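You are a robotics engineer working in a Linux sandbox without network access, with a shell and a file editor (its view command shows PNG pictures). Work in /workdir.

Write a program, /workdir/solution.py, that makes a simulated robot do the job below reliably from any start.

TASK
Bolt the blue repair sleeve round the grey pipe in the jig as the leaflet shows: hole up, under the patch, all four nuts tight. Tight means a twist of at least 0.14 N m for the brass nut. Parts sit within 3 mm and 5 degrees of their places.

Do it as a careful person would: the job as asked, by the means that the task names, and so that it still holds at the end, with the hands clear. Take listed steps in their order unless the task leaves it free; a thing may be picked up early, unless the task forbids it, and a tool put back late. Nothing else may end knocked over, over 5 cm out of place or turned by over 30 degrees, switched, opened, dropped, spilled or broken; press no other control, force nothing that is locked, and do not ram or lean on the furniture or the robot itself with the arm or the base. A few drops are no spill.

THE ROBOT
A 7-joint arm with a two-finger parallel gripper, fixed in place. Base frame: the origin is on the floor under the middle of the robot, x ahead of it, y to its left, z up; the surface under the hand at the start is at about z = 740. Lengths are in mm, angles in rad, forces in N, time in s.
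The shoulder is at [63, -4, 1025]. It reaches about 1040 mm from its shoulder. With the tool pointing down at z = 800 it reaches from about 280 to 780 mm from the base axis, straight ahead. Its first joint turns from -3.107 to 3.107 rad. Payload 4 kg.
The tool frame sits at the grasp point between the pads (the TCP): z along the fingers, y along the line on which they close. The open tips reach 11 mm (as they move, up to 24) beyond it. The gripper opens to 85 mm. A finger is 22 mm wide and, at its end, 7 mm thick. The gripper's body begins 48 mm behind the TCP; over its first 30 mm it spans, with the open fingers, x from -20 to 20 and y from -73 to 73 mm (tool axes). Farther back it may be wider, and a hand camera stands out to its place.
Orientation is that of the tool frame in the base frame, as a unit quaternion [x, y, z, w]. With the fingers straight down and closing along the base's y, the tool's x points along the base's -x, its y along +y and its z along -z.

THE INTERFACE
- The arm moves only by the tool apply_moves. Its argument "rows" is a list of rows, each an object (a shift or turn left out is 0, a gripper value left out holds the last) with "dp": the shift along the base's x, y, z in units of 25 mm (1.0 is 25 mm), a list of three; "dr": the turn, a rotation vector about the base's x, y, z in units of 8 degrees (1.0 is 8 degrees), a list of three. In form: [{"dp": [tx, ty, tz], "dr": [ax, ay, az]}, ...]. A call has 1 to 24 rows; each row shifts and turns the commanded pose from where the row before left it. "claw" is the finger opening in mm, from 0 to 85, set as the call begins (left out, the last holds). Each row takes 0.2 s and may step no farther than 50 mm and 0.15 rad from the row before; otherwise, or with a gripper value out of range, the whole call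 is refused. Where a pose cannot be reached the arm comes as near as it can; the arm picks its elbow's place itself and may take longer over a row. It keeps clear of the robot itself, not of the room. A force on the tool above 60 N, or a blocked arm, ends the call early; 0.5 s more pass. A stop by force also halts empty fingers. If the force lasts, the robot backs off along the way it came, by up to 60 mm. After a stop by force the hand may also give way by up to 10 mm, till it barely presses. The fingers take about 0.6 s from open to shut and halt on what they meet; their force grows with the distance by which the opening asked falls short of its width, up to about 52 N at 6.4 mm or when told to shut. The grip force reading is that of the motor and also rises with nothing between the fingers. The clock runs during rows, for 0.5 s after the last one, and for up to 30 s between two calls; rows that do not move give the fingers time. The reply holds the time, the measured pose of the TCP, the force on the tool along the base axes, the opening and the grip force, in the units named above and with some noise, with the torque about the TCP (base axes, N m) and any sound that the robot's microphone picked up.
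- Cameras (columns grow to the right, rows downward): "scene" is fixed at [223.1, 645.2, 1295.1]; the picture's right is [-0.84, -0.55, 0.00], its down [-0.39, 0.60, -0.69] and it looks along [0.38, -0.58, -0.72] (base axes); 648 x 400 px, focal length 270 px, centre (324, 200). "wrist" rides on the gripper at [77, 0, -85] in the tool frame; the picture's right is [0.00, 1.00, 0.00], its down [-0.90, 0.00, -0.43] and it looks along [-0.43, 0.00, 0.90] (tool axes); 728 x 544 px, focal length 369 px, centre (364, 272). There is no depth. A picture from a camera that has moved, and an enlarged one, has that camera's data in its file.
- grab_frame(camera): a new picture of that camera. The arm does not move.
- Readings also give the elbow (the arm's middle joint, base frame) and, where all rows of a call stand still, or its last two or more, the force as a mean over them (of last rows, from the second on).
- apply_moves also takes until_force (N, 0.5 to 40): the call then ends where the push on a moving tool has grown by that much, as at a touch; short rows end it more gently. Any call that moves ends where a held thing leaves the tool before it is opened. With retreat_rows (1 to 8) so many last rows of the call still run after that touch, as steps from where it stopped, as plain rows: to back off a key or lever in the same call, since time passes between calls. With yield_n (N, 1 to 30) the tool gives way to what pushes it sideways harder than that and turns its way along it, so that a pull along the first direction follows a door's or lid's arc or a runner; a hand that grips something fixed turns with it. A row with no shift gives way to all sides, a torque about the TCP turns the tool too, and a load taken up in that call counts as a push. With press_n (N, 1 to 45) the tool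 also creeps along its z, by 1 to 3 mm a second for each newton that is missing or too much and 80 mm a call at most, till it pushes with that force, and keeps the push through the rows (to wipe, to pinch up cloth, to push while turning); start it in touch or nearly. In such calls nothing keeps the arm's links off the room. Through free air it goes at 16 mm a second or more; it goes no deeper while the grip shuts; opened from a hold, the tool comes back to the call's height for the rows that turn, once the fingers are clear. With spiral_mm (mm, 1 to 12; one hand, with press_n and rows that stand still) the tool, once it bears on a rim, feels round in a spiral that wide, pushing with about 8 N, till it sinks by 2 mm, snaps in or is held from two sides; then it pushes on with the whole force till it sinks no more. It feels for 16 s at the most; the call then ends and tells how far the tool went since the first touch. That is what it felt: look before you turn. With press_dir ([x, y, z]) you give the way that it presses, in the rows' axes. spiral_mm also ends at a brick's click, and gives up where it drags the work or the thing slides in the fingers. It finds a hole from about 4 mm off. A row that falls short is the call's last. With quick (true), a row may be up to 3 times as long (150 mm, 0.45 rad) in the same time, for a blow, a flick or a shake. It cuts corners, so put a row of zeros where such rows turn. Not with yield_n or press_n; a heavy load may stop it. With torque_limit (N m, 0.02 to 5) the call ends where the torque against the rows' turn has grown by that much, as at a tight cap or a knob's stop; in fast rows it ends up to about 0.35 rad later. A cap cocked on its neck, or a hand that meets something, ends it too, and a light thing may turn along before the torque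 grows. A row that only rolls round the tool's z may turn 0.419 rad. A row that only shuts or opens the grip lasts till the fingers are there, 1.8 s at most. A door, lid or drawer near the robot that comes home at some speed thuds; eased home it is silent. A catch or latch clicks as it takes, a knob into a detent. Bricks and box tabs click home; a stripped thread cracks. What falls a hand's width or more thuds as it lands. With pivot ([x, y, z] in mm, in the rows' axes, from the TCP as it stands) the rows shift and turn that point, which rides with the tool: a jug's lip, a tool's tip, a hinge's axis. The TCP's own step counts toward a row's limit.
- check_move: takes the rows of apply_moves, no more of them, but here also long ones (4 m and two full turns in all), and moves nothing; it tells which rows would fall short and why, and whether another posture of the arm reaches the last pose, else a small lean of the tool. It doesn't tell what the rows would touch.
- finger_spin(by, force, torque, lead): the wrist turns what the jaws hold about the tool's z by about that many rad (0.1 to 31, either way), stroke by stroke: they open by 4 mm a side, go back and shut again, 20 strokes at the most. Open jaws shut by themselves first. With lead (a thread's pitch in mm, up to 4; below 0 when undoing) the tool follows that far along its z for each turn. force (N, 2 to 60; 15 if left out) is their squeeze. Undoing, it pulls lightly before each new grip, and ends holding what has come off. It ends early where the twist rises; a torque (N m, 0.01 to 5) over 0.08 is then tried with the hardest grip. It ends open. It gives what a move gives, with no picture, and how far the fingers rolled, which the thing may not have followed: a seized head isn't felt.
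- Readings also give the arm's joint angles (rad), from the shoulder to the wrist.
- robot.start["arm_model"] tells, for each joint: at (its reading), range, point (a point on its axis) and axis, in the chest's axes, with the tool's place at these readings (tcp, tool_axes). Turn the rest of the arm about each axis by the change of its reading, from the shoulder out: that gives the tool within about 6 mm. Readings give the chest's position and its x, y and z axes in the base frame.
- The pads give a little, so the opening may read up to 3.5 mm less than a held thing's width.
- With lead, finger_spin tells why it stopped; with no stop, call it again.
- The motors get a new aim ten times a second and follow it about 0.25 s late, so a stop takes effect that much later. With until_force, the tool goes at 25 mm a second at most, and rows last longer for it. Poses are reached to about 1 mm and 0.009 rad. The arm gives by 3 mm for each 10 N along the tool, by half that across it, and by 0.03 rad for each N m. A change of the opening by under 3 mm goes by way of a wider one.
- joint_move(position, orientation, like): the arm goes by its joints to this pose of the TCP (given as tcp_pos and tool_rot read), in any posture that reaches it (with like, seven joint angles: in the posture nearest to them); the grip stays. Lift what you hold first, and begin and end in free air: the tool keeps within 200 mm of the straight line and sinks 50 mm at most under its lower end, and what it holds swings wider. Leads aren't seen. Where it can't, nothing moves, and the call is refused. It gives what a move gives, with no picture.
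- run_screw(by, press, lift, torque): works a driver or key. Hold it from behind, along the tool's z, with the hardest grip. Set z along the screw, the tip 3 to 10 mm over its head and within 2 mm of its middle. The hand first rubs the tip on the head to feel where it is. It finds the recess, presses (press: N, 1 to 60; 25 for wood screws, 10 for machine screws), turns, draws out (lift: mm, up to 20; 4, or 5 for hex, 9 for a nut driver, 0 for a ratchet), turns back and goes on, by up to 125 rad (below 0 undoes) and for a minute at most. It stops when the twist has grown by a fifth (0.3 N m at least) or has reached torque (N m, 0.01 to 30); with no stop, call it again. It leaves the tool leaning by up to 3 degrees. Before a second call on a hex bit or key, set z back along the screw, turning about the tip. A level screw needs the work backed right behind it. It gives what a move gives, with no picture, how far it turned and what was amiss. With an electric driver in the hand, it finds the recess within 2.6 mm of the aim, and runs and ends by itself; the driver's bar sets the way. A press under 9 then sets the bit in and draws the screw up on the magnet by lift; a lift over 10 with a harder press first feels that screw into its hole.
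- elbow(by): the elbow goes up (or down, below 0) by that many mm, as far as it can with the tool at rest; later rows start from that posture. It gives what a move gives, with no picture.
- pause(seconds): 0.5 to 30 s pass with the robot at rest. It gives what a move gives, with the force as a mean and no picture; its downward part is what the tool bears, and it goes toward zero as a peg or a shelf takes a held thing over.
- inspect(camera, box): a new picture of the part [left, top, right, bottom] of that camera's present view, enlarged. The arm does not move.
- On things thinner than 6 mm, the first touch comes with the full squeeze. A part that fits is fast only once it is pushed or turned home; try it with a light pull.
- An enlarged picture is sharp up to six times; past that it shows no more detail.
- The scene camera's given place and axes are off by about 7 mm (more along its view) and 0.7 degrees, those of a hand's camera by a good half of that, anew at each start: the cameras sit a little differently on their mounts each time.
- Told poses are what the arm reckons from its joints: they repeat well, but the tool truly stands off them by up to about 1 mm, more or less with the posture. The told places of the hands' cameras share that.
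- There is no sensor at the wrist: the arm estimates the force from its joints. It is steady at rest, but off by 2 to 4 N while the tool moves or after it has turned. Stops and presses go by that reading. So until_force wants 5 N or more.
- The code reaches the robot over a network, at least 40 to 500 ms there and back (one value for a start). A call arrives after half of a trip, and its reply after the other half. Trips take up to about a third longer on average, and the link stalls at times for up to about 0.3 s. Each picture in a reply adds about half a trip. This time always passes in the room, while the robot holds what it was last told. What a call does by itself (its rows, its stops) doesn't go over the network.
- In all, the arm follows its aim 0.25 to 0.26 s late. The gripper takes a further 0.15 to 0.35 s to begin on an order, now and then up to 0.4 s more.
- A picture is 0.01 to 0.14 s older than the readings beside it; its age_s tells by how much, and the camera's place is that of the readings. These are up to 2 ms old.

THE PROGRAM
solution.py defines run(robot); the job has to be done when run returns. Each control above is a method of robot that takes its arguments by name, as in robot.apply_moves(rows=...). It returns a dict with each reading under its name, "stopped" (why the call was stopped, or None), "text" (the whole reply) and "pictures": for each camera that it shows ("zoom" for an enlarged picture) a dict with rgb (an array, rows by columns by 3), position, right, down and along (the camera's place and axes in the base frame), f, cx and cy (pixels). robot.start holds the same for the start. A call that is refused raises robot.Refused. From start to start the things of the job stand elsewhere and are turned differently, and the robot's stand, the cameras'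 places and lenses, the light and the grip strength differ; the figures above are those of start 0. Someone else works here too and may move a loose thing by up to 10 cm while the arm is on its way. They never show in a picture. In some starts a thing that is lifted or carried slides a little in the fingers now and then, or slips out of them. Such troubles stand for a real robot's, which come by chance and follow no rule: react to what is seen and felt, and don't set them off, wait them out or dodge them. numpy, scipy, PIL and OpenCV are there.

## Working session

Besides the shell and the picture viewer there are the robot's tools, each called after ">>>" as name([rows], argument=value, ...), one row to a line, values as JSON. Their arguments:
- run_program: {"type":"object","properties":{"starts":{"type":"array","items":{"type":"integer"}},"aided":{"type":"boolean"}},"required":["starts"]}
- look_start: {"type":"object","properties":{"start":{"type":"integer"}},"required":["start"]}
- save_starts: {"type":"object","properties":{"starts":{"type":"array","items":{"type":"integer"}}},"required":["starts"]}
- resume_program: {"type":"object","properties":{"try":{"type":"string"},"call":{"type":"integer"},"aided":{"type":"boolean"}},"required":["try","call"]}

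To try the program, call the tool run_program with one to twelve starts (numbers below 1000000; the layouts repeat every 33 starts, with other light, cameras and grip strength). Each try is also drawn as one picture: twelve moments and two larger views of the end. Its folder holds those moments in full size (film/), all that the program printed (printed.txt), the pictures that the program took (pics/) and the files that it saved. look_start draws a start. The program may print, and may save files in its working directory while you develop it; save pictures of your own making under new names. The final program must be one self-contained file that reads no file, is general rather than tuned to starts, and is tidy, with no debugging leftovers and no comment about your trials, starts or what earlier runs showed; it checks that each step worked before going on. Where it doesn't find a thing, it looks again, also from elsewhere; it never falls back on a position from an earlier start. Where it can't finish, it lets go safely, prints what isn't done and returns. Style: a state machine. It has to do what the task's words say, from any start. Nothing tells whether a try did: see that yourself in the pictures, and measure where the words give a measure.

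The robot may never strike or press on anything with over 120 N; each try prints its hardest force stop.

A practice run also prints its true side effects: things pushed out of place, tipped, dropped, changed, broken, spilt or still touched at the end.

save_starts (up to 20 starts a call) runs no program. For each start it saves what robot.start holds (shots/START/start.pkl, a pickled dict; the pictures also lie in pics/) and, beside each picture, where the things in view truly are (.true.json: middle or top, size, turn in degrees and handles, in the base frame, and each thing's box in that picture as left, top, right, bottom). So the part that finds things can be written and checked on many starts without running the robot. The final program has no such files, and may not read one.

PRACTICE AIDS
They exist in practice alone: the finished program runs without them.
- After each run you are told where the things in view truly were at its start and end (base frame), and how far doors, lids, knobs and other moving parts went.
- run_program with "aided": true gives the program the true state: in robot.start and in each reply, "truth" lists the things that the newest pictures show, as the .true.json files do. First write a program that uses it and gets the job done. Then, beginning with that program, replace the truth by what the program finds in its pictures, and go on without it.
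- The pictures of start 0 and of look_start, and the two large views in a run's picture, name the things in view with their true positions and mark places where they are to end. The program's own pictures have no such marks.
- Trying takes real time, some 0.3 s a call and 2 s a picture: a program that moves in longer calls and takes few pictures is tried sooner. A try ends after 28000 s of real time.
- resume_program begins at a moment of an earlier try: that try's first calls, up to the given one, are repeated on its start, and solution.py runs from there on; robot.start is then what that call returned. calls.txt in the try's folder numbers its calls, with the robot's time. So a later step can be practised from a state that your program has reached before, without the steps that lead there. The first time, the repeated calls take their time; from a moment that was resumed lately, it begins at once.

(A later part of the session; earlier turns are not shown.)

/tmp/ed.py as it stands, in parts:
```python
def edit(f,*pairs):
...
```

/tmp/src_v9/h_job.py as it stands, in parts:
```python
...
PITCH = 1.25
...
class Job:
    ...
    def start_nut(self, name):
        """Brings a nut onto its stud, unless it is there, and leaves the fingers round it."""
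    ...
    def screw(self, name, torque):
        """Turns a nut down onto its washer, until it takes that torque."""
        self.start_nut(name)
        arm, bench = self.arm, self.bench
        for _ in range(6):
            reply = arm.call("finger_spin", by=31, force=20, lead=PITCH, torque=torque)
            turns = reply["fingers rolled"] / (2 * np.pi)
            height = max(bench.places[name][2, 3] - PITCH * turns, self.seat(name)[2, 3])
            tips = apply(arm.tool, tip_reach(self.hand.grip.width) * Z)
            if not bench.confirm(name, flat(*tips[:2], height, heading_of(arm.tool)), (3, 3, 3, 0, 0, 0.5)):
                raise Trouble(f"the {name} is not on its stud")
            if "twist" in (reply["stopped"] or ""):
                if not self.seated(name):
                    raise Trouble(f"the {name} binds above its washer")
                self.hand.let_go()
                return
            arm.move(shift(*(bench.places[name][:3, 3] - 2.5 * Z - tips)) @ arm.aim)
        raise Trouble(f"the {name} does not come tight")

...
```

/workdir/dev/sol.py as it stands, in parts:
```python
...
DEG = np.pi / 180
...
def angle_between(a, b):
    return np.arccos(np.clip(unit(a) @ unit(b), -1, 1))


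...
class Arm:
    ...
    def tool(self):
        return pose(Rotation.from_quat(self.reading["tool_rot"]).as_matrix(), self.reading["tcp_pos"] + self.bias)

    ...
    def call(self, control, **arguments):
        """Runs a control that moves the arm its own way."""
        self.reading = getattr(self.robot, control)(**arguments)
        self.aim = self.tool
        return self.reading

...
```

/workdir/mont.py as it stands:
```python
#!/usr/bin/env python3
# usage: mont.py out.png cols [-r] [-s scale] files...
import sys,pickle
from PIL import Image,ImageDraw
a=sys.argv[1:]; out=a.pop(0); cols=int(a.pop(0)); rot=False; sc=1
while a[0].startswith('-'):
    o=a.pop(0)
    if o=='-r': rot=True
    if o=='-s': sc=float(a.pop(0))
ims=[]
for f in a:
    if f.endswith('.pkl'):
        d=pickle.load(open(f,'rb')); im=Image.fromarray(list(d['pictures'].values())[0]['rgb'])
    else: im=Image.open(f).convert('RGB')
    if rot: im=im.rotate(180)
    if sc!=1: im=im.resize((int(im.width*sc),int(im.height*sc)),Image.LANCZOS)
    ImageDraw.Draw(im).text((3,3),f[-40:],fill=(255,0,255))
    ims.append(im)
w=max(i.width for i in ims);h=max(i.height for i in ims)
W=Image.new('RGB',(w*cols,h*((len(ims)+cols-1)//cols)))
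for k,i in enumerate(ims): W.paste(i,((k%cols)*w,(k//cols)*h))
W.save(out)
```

>>> run_program(starts=[21,22,23,24,25,26,27,28,29,30])

```text
start 21: the program ran to its end; ended at 1395 s after 428 calls; force stops 0; side effects: none; picture: runs/020_start21/film.png
truly, at the start (base frame, mm): studded lower shell middle [434.0, 118.0, 766.0], turned -76.0 degrees; holed grey pipe middle [464.0, 547.0, 753.0], turned 179.0 degrees; rubber patch middle [501.0, 228.0, 748.0], turned 101.0 degrees; arched upper shell middle [609.0, 115.0, 750.0], turned -77.0 degrees; thick washer middle [522.0, 419.0, 767.0], turned -114.0 degrees; thick washer middle [489.0, 346.0, 767.0], turned -114.0 degrees; thick washer middle [473.0, 309.0, 767.0], turned -114.0 degrees; tee socket wrench middle [697.0, 221.0, 808.0], turned -102.0 degrees; wrench block middle [697.0, 221.0, 760.0], turned -102.0 degrees
truly, at the end (base frame, mm): studded lower shell middle [605.0, 331.0, 776.0], turned -90.0 degrees; holed grey pipe middle [605.0, 330.0, 772.0], turned 90.0 degrees; arched upper shell middle [606.0, 331.0, 782.0], turned -90.0 degrees; thick washer middle [636.0, 348.0, 793.0], turned -133.0 degrees; thick washer middle [575.0, 313.0, 793.0], turned -114.0 degrees; thick washer middle [636.0, 314.0, 793.0], turned -125.0 degrees; thick washer middle [575.0, 347.0, 793.0], turned -108.0 degrees; brass nut middle [636.0, 348.0, 800.0], turned 19.0 degrees; brass nut middle [575.0, 313.0, 800.0], turned 35.0 degrees; brass nut middle [636.0, 314.0, 800.0], turned 22.0 degrees; brass nut middle [575.0, 347.0, 800.0], turned 37.0 degrees; tee socket wrench middle [697.0, 221.0, 808.0], turned -102.0 degrees; peg board middle [479.0, 372.0, 755.0], turned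 -114.0 degrees; wrench block middle [697.0, 221.0, 760.0], turned -102.0 degrees; pipe rest middle [582.0, 513.0, 752.0], turned 3.0 degrees; sleeve leaflet middle [873.0, 292.0, 873.0], turned -82.0 degrees
upper_shell: the arm stopped (stopped in row 7: the held thing left the tool; the commanded pose is now the measured one)
The sleeve is bolted on.

start 22: the program ran to its end; ended at 1248 s after 332 calls; force stops 0; side effects: none; picture: runs/020_start22/film.png
truly, at the start (base frame, mm): studded lower shell middle [530.0, 231.0, 766.0], turned 24.0 degrees; holed grey pipe middle [591.0, 619.0, 753.0], turned -174.0 degrees; rubber patch middle [436.0, 520.0, 748.0], turned -8.0 degrees; arched upper shell middle [700.0, 424.0, 750.0], turned 97.0 degrees; thick washer middle [437.0, 402.0, 767.0], turned -93.0 degrees; thick washer middle [435.0, 362.0, 767.0], turned -93.0 degrees; thick washer middle [433.0, 322.0, 767.0], turned -93.0 degrees; thick washer middle [430.0, 282.0, 767.0], turned -93.0 degrees; brass nut middle [397.0, 404.0, 771.0], turned -93.0 degrees; brass nut middle [395.0, 364.0, 771.0], turned -93.0 degrees; brass nut middle [393.0, 324.0, 771.0], turned -93.0 degrees; brass nut middle [391.0, 284.0, 771.0], turned -93.0 degrees; peg board middle [414.0, 343.0, 755.0], turned -93.0 degrees; purple drip tube middle [462.0, 666.0, 744.0]; pipe rest middle [610.0, 579.0, 752.0], turned 1.0 degrees; purple plug middle [561.0, 651.0, 747.0], turned -84.0 degrees
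truly, at the end (base frame, mm): studded lower shell middle [605.0, 380.0, 776.0], turned 90.0 degrees; holed grey pipe middle [605.0, 380.0, 772.0], turned 90.0 degrees; rubber patch middle [605.0, 379.0, 780.0], turned -90.0 degrees; arched upper shell middle [604.0, 380.0, 782.0], turned 90.0 degrees; thick washer middle [635.0, 397.0, 793.0], turned -109.0 degrees; thick washer middle [575.0, 363.0, 793.0], turned -113.0 degrees; thick washer middle [635.0, 364.0, 793.0], turned -95.0 degrees; thick washer middle [574.0, 397.0, 793.0], turned -93.0 degrees; brass nut middle [635.0, 397.0, 800.0], turned 51.0 degrees; brass nut middle [574.0, 363.0, 800.0], turned 50.0 degrees; brass nut middle [635.0, 363.0, 800.0], turned 52.0 degrees; brass nut middle [574.0, 397.0, 800.0], turned 65.0 degrees; tee socket wrench middle [716.0, 196.0, 808.0], turned -97.0 degrees; pipe rest middle [610.0, 579.0, 752.0], turned 1.0 degrees; peg board middle [414.0, 343.0, 755.0], turned -93.0 degrees; wrench block middle [716.0, 196.0, 760.0], turned -97.0 degrees
The sleeve is bolted on.

start 23: the program ran to its end; ended at 1232 s after 356 calls; force stops 0; side effects: none; picture: runs/020_start23/film.png
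truly, at the start (base frame, mm): studded lower shell middle [459.0, -6.0, 766.0], turned -5.0 degrees; holed grey pipe middle [543.0, 322.0, 760.0], turned -175.0 degrees; rubber patch middle [433.0, 331.0, 748.0], turned -78.0 degrees; arched upper shell middle [575.0, -24.0, 750.0], turned 0.0 degrees; thick washer middle [491.0, 251.0, 767.0], turned -72.0 degrees; thick washer middle [504.0, 213.0, 767.0], turned -72.0 degrees; thick washer middle [517.0, 175.0, 767.0], turned -72.0 degrees; thick washer middle [529.0, 137.0, 767.0], turned -72.0 degrees; brass nut middle [453.0, 238.0, 771.0], turned -72.0 degrees; brass nut middle [466.0, 201.0, 771.0], turned -72.0 degrees; brass nut middle [479.0, 163.0, 771.0], turned -72.0 degrees; brass nut middle [491.0, 125.0, 771.0], turned -72.0 degrees; purple drip tube middle [462.0, 464.0, 744.0]; peg board middle [491.0, 188.0, 755.0], turned -72.0 degrees; purple plug middle [561.0, 440.0, 747.0], turned -90.0 degrees; orange drip tube middle [462.0, 556.0, 744.0]
truly, at the end (base frame, mm): studded lower shell middle [605.0, 180.0, 776.0], turned 90.0 degrees; holed grey pipe middle [605.0, 179.0, 772.0], turned 90.0 degrees; rubber patch middle [605.0, 179.0, 780.0], turned -90.0 degrees; arched upper shell middle [606.0, 180.0, 782.0], turned -90.0 degrees; thick washer middle [576.0, 163.0, 793.0], turned -76.0 degrees; thick washer middle [636.0, 197.0, 793.0], turned -80.0 degrees; thick washer middle [575.0, 197.0, 793.0], turned -72.0 degrees; thick washer middle [636.0, 163.0, 793.0], turned -84.0 degrees; brass nut middle [575.0, 163.0, 800.0], turned 64.0 degrees; brass nut middle [636.0, 197.0, 800.0], turned 79.0 degrees; brass nut middle [575.0, 197.0, 800.0], turned 79.0 degrees; brass nut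 middle [636.0, 163.0, 800.0], turned 81.0 degrees; peg board middle [491.0, 188.0, 755.0], turned -72.0 degrees; tee socket wrench middle [656.0, 2.0, 808.0], turned -99.0 degrees; wrench block middle [656.0, 2.0, 760.0], turned -99.0 degrees; pipe rest middle [610.0, 380.0, 752.0], turned 0.0 degrees
The sleeve is bolted on.

start 24: the program ran to its end; ended at 1364 s after 412 calls; force stops 0; side effects: none; picture: runs/020_start24/film.png
truly, at the start (base frame, mm): studded lower shell middle [524.0, -13.0, 766.0], turned -152.0 degrees; holed grey pipe middle [617.0, 305.0, 763.0], turned 73.0 degrees; rubber patch middle [512.0, 326.0, 748.0], turned -21.0 degrees; arched upper shell middle [645.0, 0.0, 750.0], turned -68.0 degrees; thick washer middle [493.0, 181.0, 767.0], turned -86.0 degrees; thick washer middle [496.0, 141.0, 767.0], turned -86.0 degrees; thick washer middle [499.0, 102.0, 767.0], turned -86.0 degrees; brass nut middle [450.0, 218.0, 771.0], turned -86.0 degrees; brass nut middle [453.0, 178.0, 771.0], turned -86.0 degrees; brass nut middle [456.0, 138.0, 771.0], turned -86.0 degrees; brass nut middle [459.0, 99.0, 771.0], turned -86.0 degrees
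truly, at the end (base frame, mm): studded lower shell middle [655.0, 180.0, 776.0], turned 90.0 degrees; holed grey pipe middle [655.0, 180.0, 772.0], turned -90.0 degrees; rubber patch middle [656.0, 178.0, 780.0], turned -90.0 degrees; arched upper shell middle [656.0, 180.0, 782.0], turned -90.0 degrees; thick washer middle [625.0, 163.0, 793.0], turned -101.0 degrees; thick washer middle [685.0, 197.0, 793.0], turned -81.0 degrees; thick washer middle [625.0, 197.0, 793.0], turned -90.0 degrees; thick washer middle [686.0, 163.0, 793.0], turned -87.0 degrees; brass nut middle [625.0, 163.0, 800.0], turned 50.0 degrees; brass nut middle [686.0, 197.0, 800.0], turned 67.0 degrees; brass nut middle [625.0, 197.0, 800.0], turned 67.0 degrees; brass nut middle [686.0, 163.0, 800.0], turned 67.0 degrees; pipe rest middle [715.0, 324.0, 752.0], turned -15.0 degrees; tee socket wrench middle [750.0, -20.0, 808.0], turned -76.0 degrees; peg board middle [475.0, 160.0, 755.0], turned -86.0 degrees; purple plug middle [682.0, 394.0, 747.0], turned -105.0 degrees
patch: the fingers did not close on the patch
The sleeve is bolted on.

start 25: the program ran to its end; ended at 1262 s after 378 calls; force stops 0; side effects: none; picture: runs/020_start25/film.png
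truly, at the start (base frame, mm): studded lower shell middle [492.0, -13.0, 766.0], turned -90.0 degrees; holed grey pipe middle [518.0, 478.0, 759.0], turned -73.0 degrees; rubber patch middle [482.0, 362.0, 748.0], turned -120.0 degrees; arched upper shell middle [638.0, -2.0, 750.0], turned -20.0 degrees; thick washer middle [508.0, 240.0, 767.0], turned -64.0 degrees; thick washer middle [526.0, 204.0, 767.0], turned -64.0 degrees; thick washer middle [543.0, 169.0, 767.0], turned -64.0 degrees; thick washer middle [561.0, 133.0, 767.0], turned -64.0 degrees; brass nut middle [472.0, 223.0, 771.0], turned -64.0 degrees; brass nut middle [490.0, 187.0, 771.0], turned -64.0 degrees; brass nut middle [507.0, 151.0, 771.0], turned -64.0 degrees; brass nut middle [525.0, 115.0, 771.0], turned -64.0 degrees; peg board middle [516.0, 178.0, 755.0], turned -64.0 degrees; tee socket wrench middle [744.0, -15.0, 808.0], turned -81.0 degrees; wrench block middle [744.0, -15.0, 760.0], turned -81.0 degrees
truly, at the end (base frame, mm): studded lower shell middle [656.0, 180.0, 776.0], turned -90.0 degrees; holed grey pipe middle [655.0, 179.0, 772.0], turned -90.0 degrees; rubber patch middle [656.0, 178.0, 781.0], turned 90.0 degrees; arched upper shell middle [656.0, 181.0, 782.0], turned -90.0 degrees; thick washer middle [686.0, 198.0, 793.0], turned -67.0 degrees; thick washer middle [625.0, 164.0, 793.0], turned -87.0 degrees; thick washer middle [686.0, 164.0, 793.0], turned -82.0 degrees; thick washer middle [625.0, 198.0, 793.0], turned -65.0 degrees; brass nut middle [686.0, 197.0, 800.0], turned 79.0 degrees; brass nut middle [625.0, 163.0, 800.0], turned 79.0 degrees; brass nut middle [686.0, 163.0, 800.0], turned 81.0 degrees; brass nut middle [625.0, 197.0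, 800.0], turned 97.0 degrees; peg board middle [516.0, 177.0, 755.0], turned -64.0 degrees; tee socket wrench middle [744.0, -15.0, 808.0], turned -81.0 degrees; pipe rest middle [660.0, 380.0, 752.0], turned 0.0 degrees; wrench block middle [744.0, -15.0, 760.0], turned -81.0 degrees
The sleeve is bolted on.

start 26: the program ran to its end; ended at 1399 s after 405 calls; force stops 0; side effects: none; picture: runs/020_start26/film.png
truly, at the start (base frame, mm): studded lower shell middle [540.0, 180.0, 766.0], turned -8.0 degrees; holed grey pipe middle [602.0, 430.0, 753.0], turned 91.0 degrees; rubber patch middle [633.0, 414.0, 748.0], turned -79.0 degrees; arched upper shell middle [677.0, 136.0, 750.0], turned -64.0 degrees; thick washer middle [568.0, 438.0, 767.0], turned -88.0 degrees; thick washer middle [570.0, 398.0, 767.0], turned -88.0 degrees; thick washer middle [571.0, 358.0, 767.0], turned -88.0 degrees; thick washer middle [572.0, 318.0, 767.0], turned -88.0 degrees; brass nut middle [528.0, 437.0, 771.0], turned -88.0 degrees; brass nut middle [530.0, 397.0, 771.0], turned -88.0 degrees; brass nut middle [531.0, 357.0, 771.0], turned -88.0 degrees; brass nut middle [532.0, 317.0, 771.0], turned -88.0 degrees; tee socket wrench middle [799.0, 179.0, 808.0], turned -93.0 degrees; wrench block middle [799.0, 179.0, 760.0], turned -93.0 degrees; peg board middle [550.0, 377.0, 755.0], turned -88.0 degrees
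truly, at the end (base frame, mm): studded lower shell middle [705.0, 330.0, 776.0], turned -90.0 degrees; holed grey pipe middle [705.0, 329.0, 772.0], turned -90.0 degrees; arched upper shell middle [706.0, 330.0, 782.0], turned -90.0 degrees; thick washer middle [736.0, 347.0, 793.0], turned -101.0 degrees; thick washer middle [675.0, 314.0, 793.0], turned -103.0 degrees; thick washer middle [736.0, 313.0, 793.0], turned -26.0 degrees; thick washer middle [675.0, 347.0, 793.0], turned -90.0 degrees; brass nut middle [736.0, 347.0, 800.0], turned -174.0 degrees; brass nut middle [675.0, 313.0, 800.0], turned 50.0 degrees; brass nut middle [736.0, 313.0, 800.0], turned 51.0 degrees; brass nut middle [675.0, 347.0, 800.0], turned 67.0 degrees; tee socket wrench middle [799.0, 179.0, 808.0], turned -93.0 degrees; peg board middle [550.0, 377.0, 755.0], turned -88.0 degrees; wrench block middle [799.0, 179.0, 760.0], turned -93.0 degrees; pipe rest middle [710.0, 530.0, 752.0], turned 0.0 degrees; sleeve leaflet middle [985.0, 337.0, 873.0], turned -101.0 degrees
nuts: the nut 4 binds above its washer
nuts: the nut 4 is not on its stud
recover: the arm stopped (stopped in row 3: the held thing left the tool; the commanded pose is now the measured one)
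The sleeve is bolted on.

start 27: the program ran to its end; ended at 1211 s after 349 calls; force stops 0; side effects: none; picture: runs/020_start27/film.png
truly, at the start (base frame, mm): studded lower shell middle [484.0, 145.0, 766.0], turned 134.0 degrees; holed grey pipe middle [595.0, 463.0, 753.0], turned 9.0 degrees; rubber patch middle [566.0, 275.0, 748.0], turned 134.0 degrees; arched upper shell middle [598.0, 140.0, 750.0], turned 161.0 degrees; thick washer middle [488.0, 367.0, 767.0], turned -85.0 degrees; thick washer middle [492.0, 328.0, 767.0], turned -85.0 degrees; thick washer middle [496.0, 288.0, 767.0], turned -85.0 degrees; thick washer middle [500.0, 248.0, 767.0], turned -85.0 degrees; brass nut middle [448.0, 364.0, 771.0], turned -85.0 degrees; brass nut middle [452.0, 324.0, 771.0], turned -85.0 degrees; brass nut middle [456.0, 284.0, 771.0], turned -85.0 degrees; brass nut middle [460.0, 244.0, 771.0], turned -85.0 degrees; peg board middle [474.0, 306.0, 755.0], turned -85.0 degrees
truly, at the end (base frame, mm): studded lower shell middle [655.0, 330.0, 776.0], turned 90.0 degrees; holed grey pipe middle [655.0, 329.0, 772.0], turned -90.0 degrees; arched upper shell middle [655.0, 330.0, 782.0], turned 90.0 degrees; thick washer middle [685.0, 347.0, 793.0], turned -90.0 degrees; thick washer middle [625.0, 313.0, 793.0], turned -82.0 degrees; thick washer middle [686.0, 314.0, 793.0], turned -97.0 degrees; thick washer middle [625.0, 347.0, 793.0], turned -81.0 degrees; brass nut middle [686.0, 347.0, 800.0], turned 49.0 degrees; brass nut middle [625.0, 313.0, 800.0], turned 61.0 degrees; brass nut middle [686.0, 313.0, 800.0], turned 65.0 degrees; brass nut middle [625.0, 347.0, 800.0], turned 66.0 degrees; tee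 socket wrench middle [751.0, 127.0, 808.0], turned -85.0 degrees; peg board middle [474.0, 306.0, 755.0], turned -85.0 degrees; pipe rest middle [660.0, 530.0, 752.0], turned 0.0 degrees; sleeve leaflet middle [912.0, 325.0, 873.0], turned -94.0 degrees; wrench block middle [751.0, 127.0, 760.0], turned -85.0 degrees
The sleeve is bolted on.

start 28: the program ran to its end; ended at 1286 s after 366 calls; force stops 0; side effects: none; picture: runs/020_start28/film.png
truly, at the start (base frame, mm): studded lower shell middle [364.0, 16.0, 766.0], turned -76.0 degrees; holed grey pipe middle [435.0, 498.0, 759.0], turned -91.0 degrees; rubber patch middle [472.0, 305.0, 748.0], turned -133.0 degrees; arched upper shell middle [477.0, 3.0, 750.0], turned 55.0 degrees; thick washer middle [421.0, 221.0, 767.0], turned -95.0 degrees; thick washer middle [418.0, 181.0, 767.0], turned -95.0 degrees; thick washer middle [415.0, 141.0, 767.0], turned -95.0 degrees; thick washer middle [412.0, 101.0, 767.0], turned -95.0 degrees; brass nut middle [381.0, 224.0, 771.0], turned -95.0 degrees; brass nut middle [378.0, 184.0, 771.0], turned -95.0 degrees; brass nut middle [375.0, 144.0, 771.0], turned -95.0 degrees; brass nut middle [372.0, 104.0, 771.0], turned -95.0 degrees; tee socket wrench middle [595.0, 51.0, 808.0], turned -61.0 degrees; wrench block middle [595.0, 51.0, 760.0], turned -61.0 degrees; peg board middle [396.0, 162.0, 755.0], turned -95.0 degrees
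truly, at the end (base frame, mm): studded lower shell middle [555.0, 231.0, 776.0], turned -90.0 degrees; holed grey pipe middle [555.0, 229.0, 772.0], turned -90.0 degrees; arched upper shell middle [555.0, 230.0, 782.0], turned 90.0 degrees; thick washer middle [525.0, 213.0, 793.0], turned -99.0 degrees; thick washer middle [585.0, 248.0, 793.0], turned -100.0 degrees; thick washer middle [525.0, 247.0, 793.0], turned -90.0 degrees; thick washer middle [585.0, 213.0, 793.0], turned -62.0 degrees; brass nut middle [525.0, 213.0, 800.0], turned 51.0 degrees; brass nut middle [585.0, 248.0, 800.0], turned 50.0 degrees; brass nut middle [524.0, 247.0, 800.0], turned 65.0 degrees; brass nut middle [586.0, 214.0, 800.0], turned 68.0 degrees; tee socket wrench middle [595.0, 51.0, 808.0], turned -61.0 degrees; peg board middle [396.0, 162.0, 755.0], turned -95.0 degrees; wrench block middle [595.0, 51.0, 760.0], turned -61.0 degrees; pipe rest middle [560.0, 430.0, 752.0], turned 0.0 degrees; sleeve leaflet middle [839.0, 232.0, 873.0], turned -95.0 degrees
The sleeve is bolted on.

start 29: the program ran to its end; ended at 1305 s after 349 calls; force stops 0; side effects: none; picture: runs/020_start29/film.png
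truly, at the start (base frame, mm): studded lower shell middle [545.0, 78.0, 766.0], turned -38.0 degrees; holed grey pipe middle [538.0, 490.0, 768.0], turned 103.0 degrees; rubber patch middle [523.0, 476.0, 748.0], turned 21.0 degrees; arched upper shell middle [660.0, 102.0, 750.0], turned 87.0 degrees; thick washer middle [602.0, 329.0, 767.0], turned -105.0 degrees; thick washer middle [591.0, 290.0, 767.0], turned -105.0 degrees; thick washer middle [581.0, 251.0, 767.0], turned -105.0 degrees; thick washer middle [571.0, 213.0, 767.0], turned -105.0 degrees; brass nut middle [563.0, 339.0, 771.0], turned -105.0 degrees; brass nut middle [553.0, 300.0, 771.0], turned -105.0 degrees; brass nut middle [542.0, 262.0, 771.0], turned -105.0 degrees; brass nut middle [532.0, 223.0, 771.0], turned -105.0 degrees; peg board middle [567.0, 276.0, 755.0], turned -105.0 degrees; tee socket wrench middle [750.0, 97.0, 808.0], turned -92.0 degrees; wrench block middle [750.0, 97.0, 760.0], turned -92.0 degrees; pipe rest middle [710.0, 480.0, 752.0], turned 0.0 degrees
truly, at the end (base frame, mm): studded lower shell middle [705.0, 280.0, 776.0], turned -90.0 degrees; holed grey pipe middle [705.0, 279.0, 772.0], turned -90.0 degrees; arched upper shell middle [705.0, 279.0, 782.0], turned 90.0 degrees; thick washer middle [735.0, 297.0, 793.0], turned -19.0 degrees; thick washer middle [675.0, 263.0, 793.0], turned -98.0 degrees; thick washer middle [735.0, 264.0, 793.0], turned -116.0 degrees; thick washer middle [675.0, 297.0, 793.0], turned -123.0 degrees; brass nut middle [735.0, 297.0, 800.0], turned 66.0 degrees; brass nut middle [674.0, 263.0, 800.0], turned 34.0 degrees; brass nut middle [735.0, 263.0, 800.0], turned 53.0 degrees; brass nut middle [674.0, 297.0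, 800.0], turned 50.0 degrees; tee socket wrench middle [750.0, 97.0, 808.0], turned -92.0 degrees; peg board middle [567.0, 276.0, 755.0], turned -105.0 degrees; wrench block middle [750.0, 97.0, 760.0], turned -92.0 degrees; pipe rest middle [710.0, 480.0, 752.0], turned 0.0 degrees; sleeve leaflet middle [982.0, 348.0, 873.0], turned -102.0 degrees
The sleeve is bolted on.

start 30: the program ran to its end; ended at 1393 s after 421 calls; force stops 0; side effects: none; picture: runs/020_start30/film.png
truly, at the start (base frame, mm): studded lower shell middle [474.0, 125.0, 766.0], turned 176.0 degrees; holed grey pipe middle [455.0, 456.0, 753.0], turned 144.0 degrees; rubber patch middle [770.0, 399.0, 748.0], turned 154.0 degrees; arched upper shell middle [570.0, 127.0, 750.0], turned -165.0 degrees; tee socket wrench middle [742.0, 82.0, 808.0], turned -103.0 degrees; wrench block middle [742.0, 82.0, 760.0], turned -103.0 degrees
truly, at the end (base frame, mm): studded lower shell middle [655.0, 281.0, 776.0], turned -90.0 degrees; holed grey pipe middle [655.0, 278.0, 772.0], turned 90.0 degrees; rubber patch middle [655.0, 279.0, 780.0], turned -90.0 degrees; arched upper shell middle [655.0, 281.0, 782.0], turned -90.0 degrees; thick washer middle [625.0, 263.0, 793.0], turned -114.0 degrees; thick washer middle [685.0, 298.0, 793.0], turned -110.0 degrees; thick washer middle [624.0, 297.0, 793.0], turned -98.0 degrees; thick washer middle [686.0, 264.0, 793.0], turned -123.0 degrees; brass nut middle [625.0, 263.0, 800.0], turned 34.0 degrees; brass nut middle [685.0, 298.0, 800.0], turned 35.0 degrees; brass nut middle [624.0, 297.0, 800.0], turned 38.0 degrees; brass nut middle [686.0, 264.0, 800.0], turned 36.0 degrees; tee socket wrench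 middle [742.0, 82.0, 808.0], turned -103.0 degrees; peg board middle [486.0, 310.0, 755.0], turned -104.0 degrees; pipe rest middle [637.0, 496.0, 752.0], turned 8.0 degrees; wrench block middle [742.0, 82.0, 760.0], turned -103.0 degrees
The sleeve is bolted on.
```

```bash
cd /workdir; ls runs/020_start26; grep -n "finger_spin" runs/020_start26/calls.txt | cut -c1-330; cat dev/poses.py
```

```text
calls.txt
film
film.png
pics
printed.txt
solution.py
246:246 478.8 s finger_spin
249:249 550.7 s finger_spin
252:252 574.4 s finger_spin
268:268 658.5 s finger_spin
271:271 720.9 s finger_spin
274:274 761.0 s finger_spin
292:292 844.6 s finger_spin
295:295 917.9 s finger_spin
298:298 955.2 s finger_spin
321:321 1079.7 s finger_spin
334:334 1138.5 s finger_spin
348:348 1249.8 s finger_spin
351:351 1281.1 s finger_spin
358:358 1301.3 s finger_spin
365:365 1321.8 s finger_spin
372:372 1342.2 s finger_spin
379:379 1362.9 s finger_spin
import json,glob,numpy as np,sys
d='/workdir/runs/'+sys.argv[1]; a,b=int(sys.argv[2]),int(sys.argv[3])
ns=[int(l.split()[0]) for l in open(d+'/calls.txt') if 'inspect' in l or 'grab' in l]
fs=sorted([f for f in glob.glob(d+'/pics/*.json') if '/000_' not in f],key=lambda f:int(f.split('/')[-1].split('_')[0]))
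for n,f in zip(ns,fs):
    if a<=n<=b:
        p=json.load(open(f)); R=np.c_[p['right'],p['down'],p['along']]; z=R@[0,-0.43,0.9]; x=R@[0,-.9,-.43]
        print(f"{n}/{f.split('/')[-1].split('_')[0]}:",*np.round(np.array(p['position'])-77*x+85*z).astype(int),f'h{np.degrees(np.arctan2(x[1],x[0])):.0f} l{np.degrees(np.arccos(-z[2]/np.linalg.norm(z))):.0f}',end=' | ')
```

View /workdir/runs/020_start26/film.png

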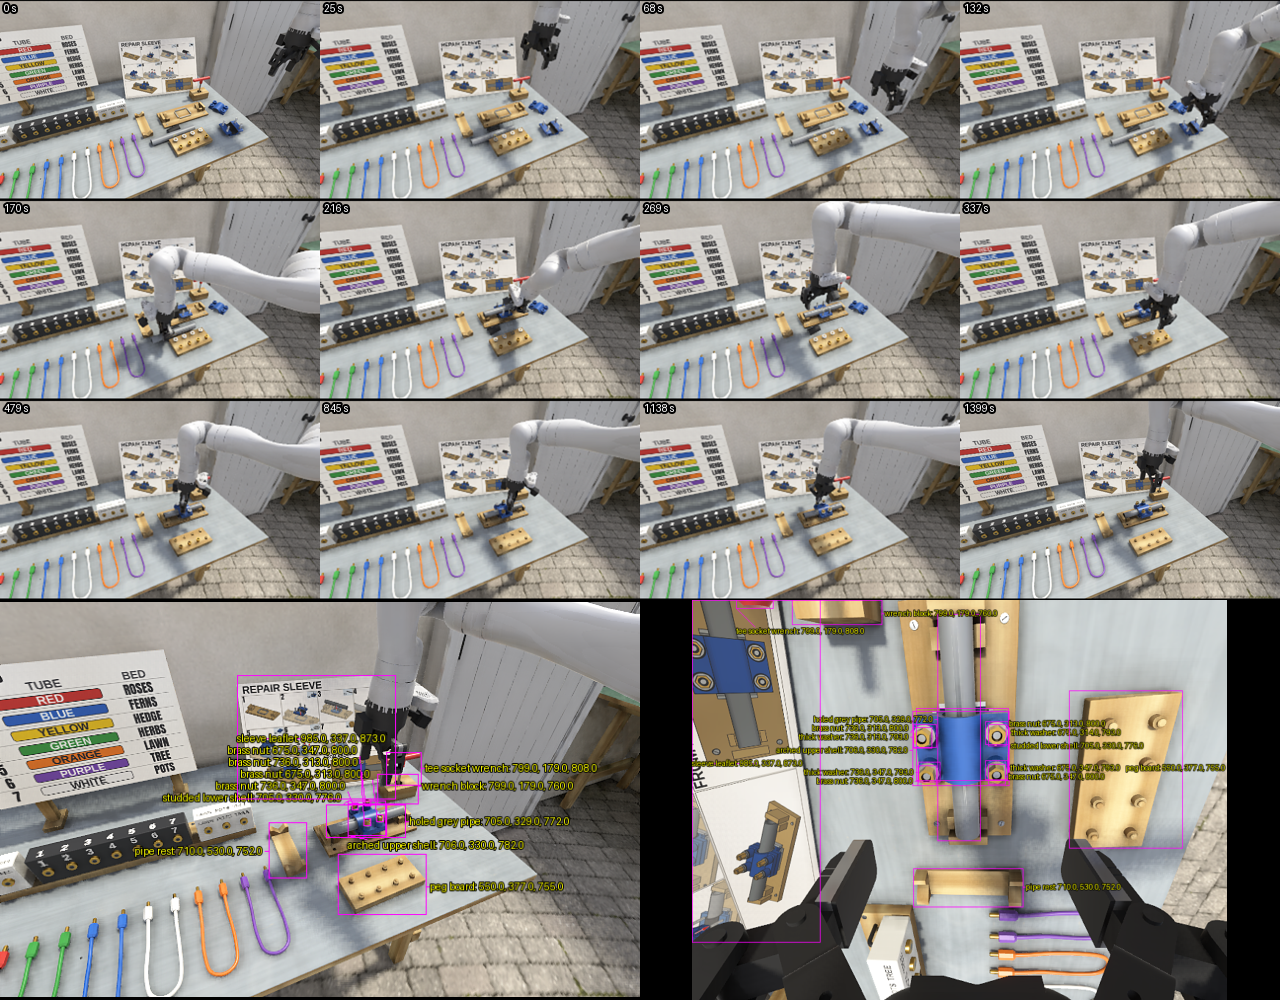

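```bash
cd /workdir && for d in runs/019_*; do echo -n "$d "; grep FINAL $d/log.txt | tail -1; done; grep -h "finger_spin" runs/01[0-9]_*/log.txt | sed -E "s/.*'torque': ([0-9.]+)\}.* w [0-9.]+ [0-9.]+ (.*) \{'mean.*/\1 \2/" | sort | uniq -c | cut -c1-200; grep "finger_spin" runs/019_start30[04]/log.txt | grep "0.25" | sed 's/.*torque.: 0.25} //' | cut -c1-260
```

```text
runs/019_start298 FINAL [('shell', 0), (' pipe', 0), ('patch', 3), ('shell', 0)]
runs/019_start299 FINAL [('shell', 0), (' pipe', 2), ('patch', 1), ('shell', 0)]
runs/019_start300 FINAL [('shell', 0), (' pipe', 2), ('patch', 3), ('shell', 0)]
runs/019_start301 FINAL [('shell', 0), (' pipe', 1), ('patch', 3), ('shell', 0)]
runs/019_start303 FINAL [('shell', 0), (' pipe', 1), ('patch', 3), ('shell', 0)]
runs/019_start304 FINAL [('shell', 0), (' pipe', 1), ('patch', 4), ('shell', 0)]
runs/019_start306 FINAL [('shell', 0), (' pipe', 1), ('patch', 3), ('shell', 0)]
runs/019_start307 FINAL [('shell', 0), (' pipe', 1), ('patch', 3), ('shell', 0)]
runs/019_start309 FINAL [('shell', 0), (' pipe', 1), ('patch', 3), ('shell', 0)]
runs/019_start311 FINAL [('shell', 0), (' pipe', 0), ('patch', 3), ('shell', 0)]
    291 0.06 
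      4 0.06 the grip shut on nothing
    109 0.06 the twist at the wrist rose to the torque asked for
     65 0.25 
      1 0.25 the grip shut on nothing
    166 0.25 the twist at the wrist rose to the torque asked for
t 1782.9 [673.6, 297.2, 822.2] F [-1.0, -0.5, -2.1] T [0.12, -0.28, 0.21] w 20.0 0.1 the twist at the wrist rose to the torque asked for {'mean force': [-1.7, -1.15, -2.39], 'fingers rolled': 0.192, 'strokes': 2}
t 1803.4 [732.3, 261.5, 824.0] F [1.4, -1.5, -2.0] T [0.26, 0.07, 0.11] w 20.0 0.1 the twist at the wrist rose to the torque asked for {'mean force': [2.94, -0.82, -2.57], 'fingers rolled': 0.209, 'strokes': 2}
t 1824.5 [673.4, 264.2, 822.7] F [0.7, -0.3, 1.7] T [-0.06, -0.07, 0.07] w 20.0 0.0 the twist at the wrist rose to the torque asked for {'mean force': [1.05, -0.68, 1.77], 'fingers rolled': 0.192, 'strokes': 2}
t 1876.8 [729.9, 298.2, 829.9] F [-0.3, -0.2, 2.1] T [-0.16, 0.09, 0.03] w 0.0 38.0 the grip shut on nothing {'mean force': [0.39, -1.2, 2.92], 'fingers rolled': 7.592, 'strokes': 4}
t 1353.5 [684.7, 362.6, 821.9] F [-0.3, -0.7, 0.8] T [0.07, 0.01, -0.04] w 19.9 0.1 the twist at the wrist rose to the torque asked for {'mean force': [0.12, -0.02, 0.65], 'fingers rolled': 0.192, 'strokes': 2}
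t 1374.4 [624.4, 397.3, 820.9] F [0.4, 0.6, 1.0] T [-0.11, 0.06, -0.08] w 19.9 0.0 the twist at the wrist rose to the torque asked for {'mean force': [0.17, 0.41, 1.29], 'fingers rolled': 0.209, 'strokes': 2}
t 1397.9 [683.4, 393.9, 823.5] F [0.1, -1.0, 1.2] T [0.21, -0.02, -0.12] w 19.9 0.1 the twist at the wrist rose to the torque asked for {'mean force': [-0.29, -1.1, 1.36], 'fingers rolled': 0.209, 'strokes': 2}
t 1419.4 [624.0, 363.8, 821.5] F [-1.4, -0.3, -1.6] T [0.15, -0.24, -0.12] w 19.9 0.0 the twist at the wrist rose to the torque asked for {'mean force': [-1.31, -0.18, -1.37], 'fingers rolled': 0.209, 'strokes': 2}
```

```bash
cd /workdir && cat dev/mont.py; sed -n '/^def unrolled/,$p' src/c_vision.py; python3 dev/poses.py 020_start26 300 405
```

```text
import sys,glob
from PIL import Image
d='/workdir/runs/'+sys.argv[1]; cols=int(sys.argv[2]); ims=[Image.open(glob.glob(f'{d}/pics/{int(n):03d}_*.png')[0]).convert('RGB').resize((400,300)) for n in sys.argv[3:]]
M=Image.new('RGB',(400*cols,300*((len(ims)+cols-1)//cols)))
for k,i in enumerate(ims): M.paste(i,(400*(k%cols),300*(k//cols)))
M.save('/workdir/pics/m.png')
def unrolled(pipe, view, others, xs, rolls):
    """The log picture of the pipe's wall laid flat, a row for each roll, and how well each point of it is seen."""
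    x, roll = np.meshgrid(xs, rolls)
    outward = np.dstack([0 * x, -np.sin(roll), np.cos(roll)])
    points = apply(pipe, x[..., None] * X + PIPE_RADIUS * outward)
    eye, pixels = view.camera[:3, 3], view.project(points)
    weight = ramp(np.sum(unit(eye - points) * (outward @ pipe[:3, :3].T), 2), 0.35, 0.45) * view.past_gripper(pixels)
    return sample(view.log, pixels), weight * (sight(eye, points.mean(1), others) == 1)[:, None]


def hole_roll(pipe, view, others):
    """The turn about the pipe's x from its z to the yellow ring round the hole; None if no ring shows."""
    step = 0.2
    rolls = np.linspace(-np.pi, np.pi, round(2 * np.pi * PIPE_RADIUS / step), endpoint=False)
    log, weight = unrolled(pipe, view, others, np.arange(-80, 81) * step, rolls)
    yellow = log[..., :2].mean(2) - log[..., 2]
    image = weight * ramp(yellow - np.percentile(yellow, 20, axis=1, keepdims=True), 0.1, 0.35)
    around, along = np.mgrid[-70:71, -60:61] * step
    off_ring = np.abs(np.hypot(PIPE_RADIUS * np.sin(around / PIPE_RADIUS), along) - RING_RADIUS)
    on, beside = ramp(off_ring, 1.0, 0.2), ramp(np.abs(off_ring - 2.2), 1.0, 0.2)
    image = np.pad(image, ((70, 70), (0, 0)), mode="wrap")
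    match = cv2.filter2D(image, -1, on / on.sum() - beside / beside.sum())[70:-70, 60:-60].max(1)
    return rolls[match.argmax()] if match.max() > 0.15 else None


def seam_roll(stretches):
    """The same, if it is small, for the seam: a streaky strip through the hole, seen on stretches beside the sleeve."""
    rolls, middles, match = np.arange(-40, 40.1, 0.5), np.arange(-12, 12.1, 0.5), 0
    apart = np.abs(middles[:, None] - rolls)
    strips = [(apart <= half, (apart > half) & (apart <= half + 8)) for half in (13, 16)]
    for stretch in stretches:
        log, _ = unrolled(*stretch, np.arange(-6, 6, 0.25), rolls * DEG)
        soft = cv2.GaussianBlur(log.mean(2), (0, 0), 4, sigmaY=1.5)
        streaks = np.abs(np.gradient(np.gradient(soft, axis=0), axis=0)) ** 0.5 + 1e-6
        streaks = np.mean(streaks / streaks.mean(0), axis=1)
        match += np.max([on @ streaks / on.sum(1) - beside @ streaks / beside.sum(1) for on, beside in strips], axis=0)
    return middles[match.argmax()] * DEG if match.max() > 0.25 * len(stretches) else None
302/343: 531 447 848 h62 l9 | 307/349: 530 439 810 h62 l9 | 309/351: 734 348 852 h-180 l10 | 310/352: 733 348 852 h-180 l10 | 313/355: 733 348 830 h-180 l9 | 316/358: 724 348 881 h-180 l10 | 318/360: 723 348 885 h180 l9 | 322/365: 733 347 832 h-29 l9 | 325/368: 709 347 957 h-93 l10 | 327/370: 710 329 956 h27 l8 | 329/372: 722 332 957 h146 l11 | 331/374: 727 342 882 h31 l9 | 335/379: 734 343 833 h-10 l9 | 339/383: 709 346 957 h-93 l10 | 341/385: 709 329 956 h27 l8 | 343/387: 721 331 956 h147 l11 | 345/389: 723 348 880 h175 l9 | 349/394: 731 347 830 h-30 l9 | 352/397: 734 348 827 h4 l10 | 355/400: 675 346 877 h-0 l0 | 359/404: 675 347 822 h-23 l0 | 362/407: 728 314 878 h-13 l7 | 366/412: 735 312 824 h-38 l6 | 369/415: 675 312 878 h-17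 l0 | 373/419: 675 313 822 h-40 l0 | 376/422: 725 348 878 h3 l9 | 380/426: 735 346 825 h-23 l9 | 383/429: 707 282 848 h90 l0 | 384/430: 707 282 848 h90 l0 | 385/431: 707 282 848 h90 l0 | 387/433: 700 279 847 h90 l5 | 395/441: 711 276 847 h90 l2 | 397/443: 707 282 848 h90 l0 | 398/444: 707 282 848 h90 l0 | 399/445: 707 282 848 h90 l0 | 401/447: 705 320 936 h147 l6 | 403/450: 692 318 935 h27 l3 | 405/452: 693 335 935 h-93 l5 | 
```

```bash
cd /workdir && python3 dev/poses.py 020_start24 60 215
```

```text
62/075: 525 321 898 h156 l0 | 67/081: 604 260 840 h-108 l5 | 72/087: 603 256 801 h-108 l6 | 77/093: 684 331 820 h165 l1 | 80/096: 684 331 786 h165 l0 | 83/100: 685 331 841 h165 l0 | 85/102: 525 -14 821 h118 l0 | 90/108: 525 -14 783 h118 l0 | 92/110: 657 180 804 h0 l0 | 95/113: 656 180 776 h-0 l0 | 98/117: 656 180 832 h-0 l0 | 101/120: 683 331 841 h166 l0 | 106/126: 683 331 802 h166 l0 | 108/128: 656 233 825 h90 l0 | 111/132: 657 234 791 h90 l0 | 114/135: 657 233 848 h90 l0 | 116/137: 657 132 847 h90 l0 | 117/138: 657 132 847 h90 l0 | 119/140: 656 129 846 h90 l0 | 127/149: 646 127 845 h90 l8 | 129/151: 656 132 847 h90 l0 | 130/152: 656 132 847 h90 l0 | 132/154: 513 325 826 h69 l0 | 138/161: 525 322 898 h156 l0 | 140/163: 503 317 898 h35 l0 | 144/168: 510 337 898 h-85 l0 | 146/170: 511 328 936 h-84 l0 | 148/173: 511 322 935 h36 l0 | 152/177: 516 325 936 h156 l0 | 154/179: 464 322 898 h160 l0 | 156/181: 444 316 898 h40 l0 | 160/186: 449 338 898 h-81 l0 | 164/190: 658 193 923 h-104 l0 | 166/192: 645 176 923 h16 l0 | 168/194: 667 172 923 h136 l0 | 170/197: 656 132 847 h90 l0 | 171/198: 656 132 847 h90 l0 | 173/200: 452 326 824 h67 l0 | 178/205: 452 326 786 h67 l0 | 180/207: 658 180 850 h-0 l1 | 183/211: 657 179 805 h-1 l1 | 186/214: 656 180 861 h-1 l1 | 187/215: 656 180 861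 h-1 l1 | 189/217: 647 -1 818 h-68 l0 | 194/222: 646 -1 780 h-68 l0 | 196/225: 657 179 848 h-90 l0 | 199/228: 657 179 796 h-90 l0 | 202/231: 657 180 851 h-90 l0 | 204/233: 500 100 842 h-101 l0 | 209/238: 501 101 803 h-100 l0 | 211/241: 687 163 844 h-104 l0 | 212/242: 687 163 844 h-104 l0 | 215/245: 687 162 816 h-104 l2 | 
```

```bash
cd /workdir && sed -n 131,140p runs/020_start24/calls.txt; python3 dev/mont.py 020_start24 3 75 154 161 170 179 200
```

```text
131 279.0 s apply_moves
132 279.1 s inspect
133 280.6 s apply_moves
134 283.0 s apply_moves
135 284.4 s apply_moves
136 286.1 s apply_moves
137 289.9 s apply_moves
138 290.0 s inspect
139 294.6 s apply_moves
140 294.7 s inspect
```

View /workdir/pics/m.png

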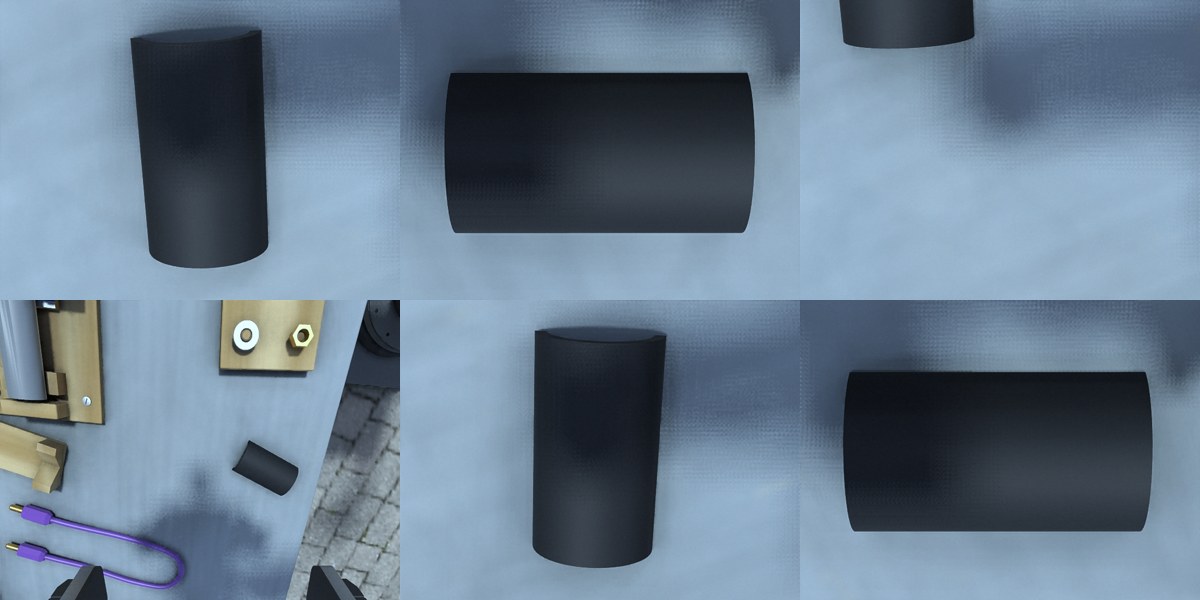

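```bash
cd /workdir/dev && python3 - <<'E'
from ed import edit
edit('h_job.py','''        """Turns a nut down onto its washer, until it takes that torque."""
        self.start_nut(name)
        arm, bench = self.arm, self.bench
        for _ in range(6):
            reply = arm.call("finger_spin", by=31, force=20, lead=PITCH, torque=torque)
''','''        """Turns a nut down onto its washer, until it takes that torque; slanted fingers are centred more often."""
        self.start_nut(name)
        arm, bench = self.arm, self.bench
        stint = 31 if angle_between(arm.tool[:3, 2], -Z) < 5 * DEG else 7
        for _ in range(12):
            reply = arm.call("finger_spin", by=stint, force=20, lead=PITCH, torque=torque)
''')
E
cat > s17.py <<'E'

SCEN='''
DROPS={};FALSE={};OFFC={}
'''
E
cd .. && ./build.sh dev/hooks.py dev/layouts.py dev/s17.py dev/x5.py dev/hooks2.py && awk 'length>120' src/*.py
```

```text
(no output)
```

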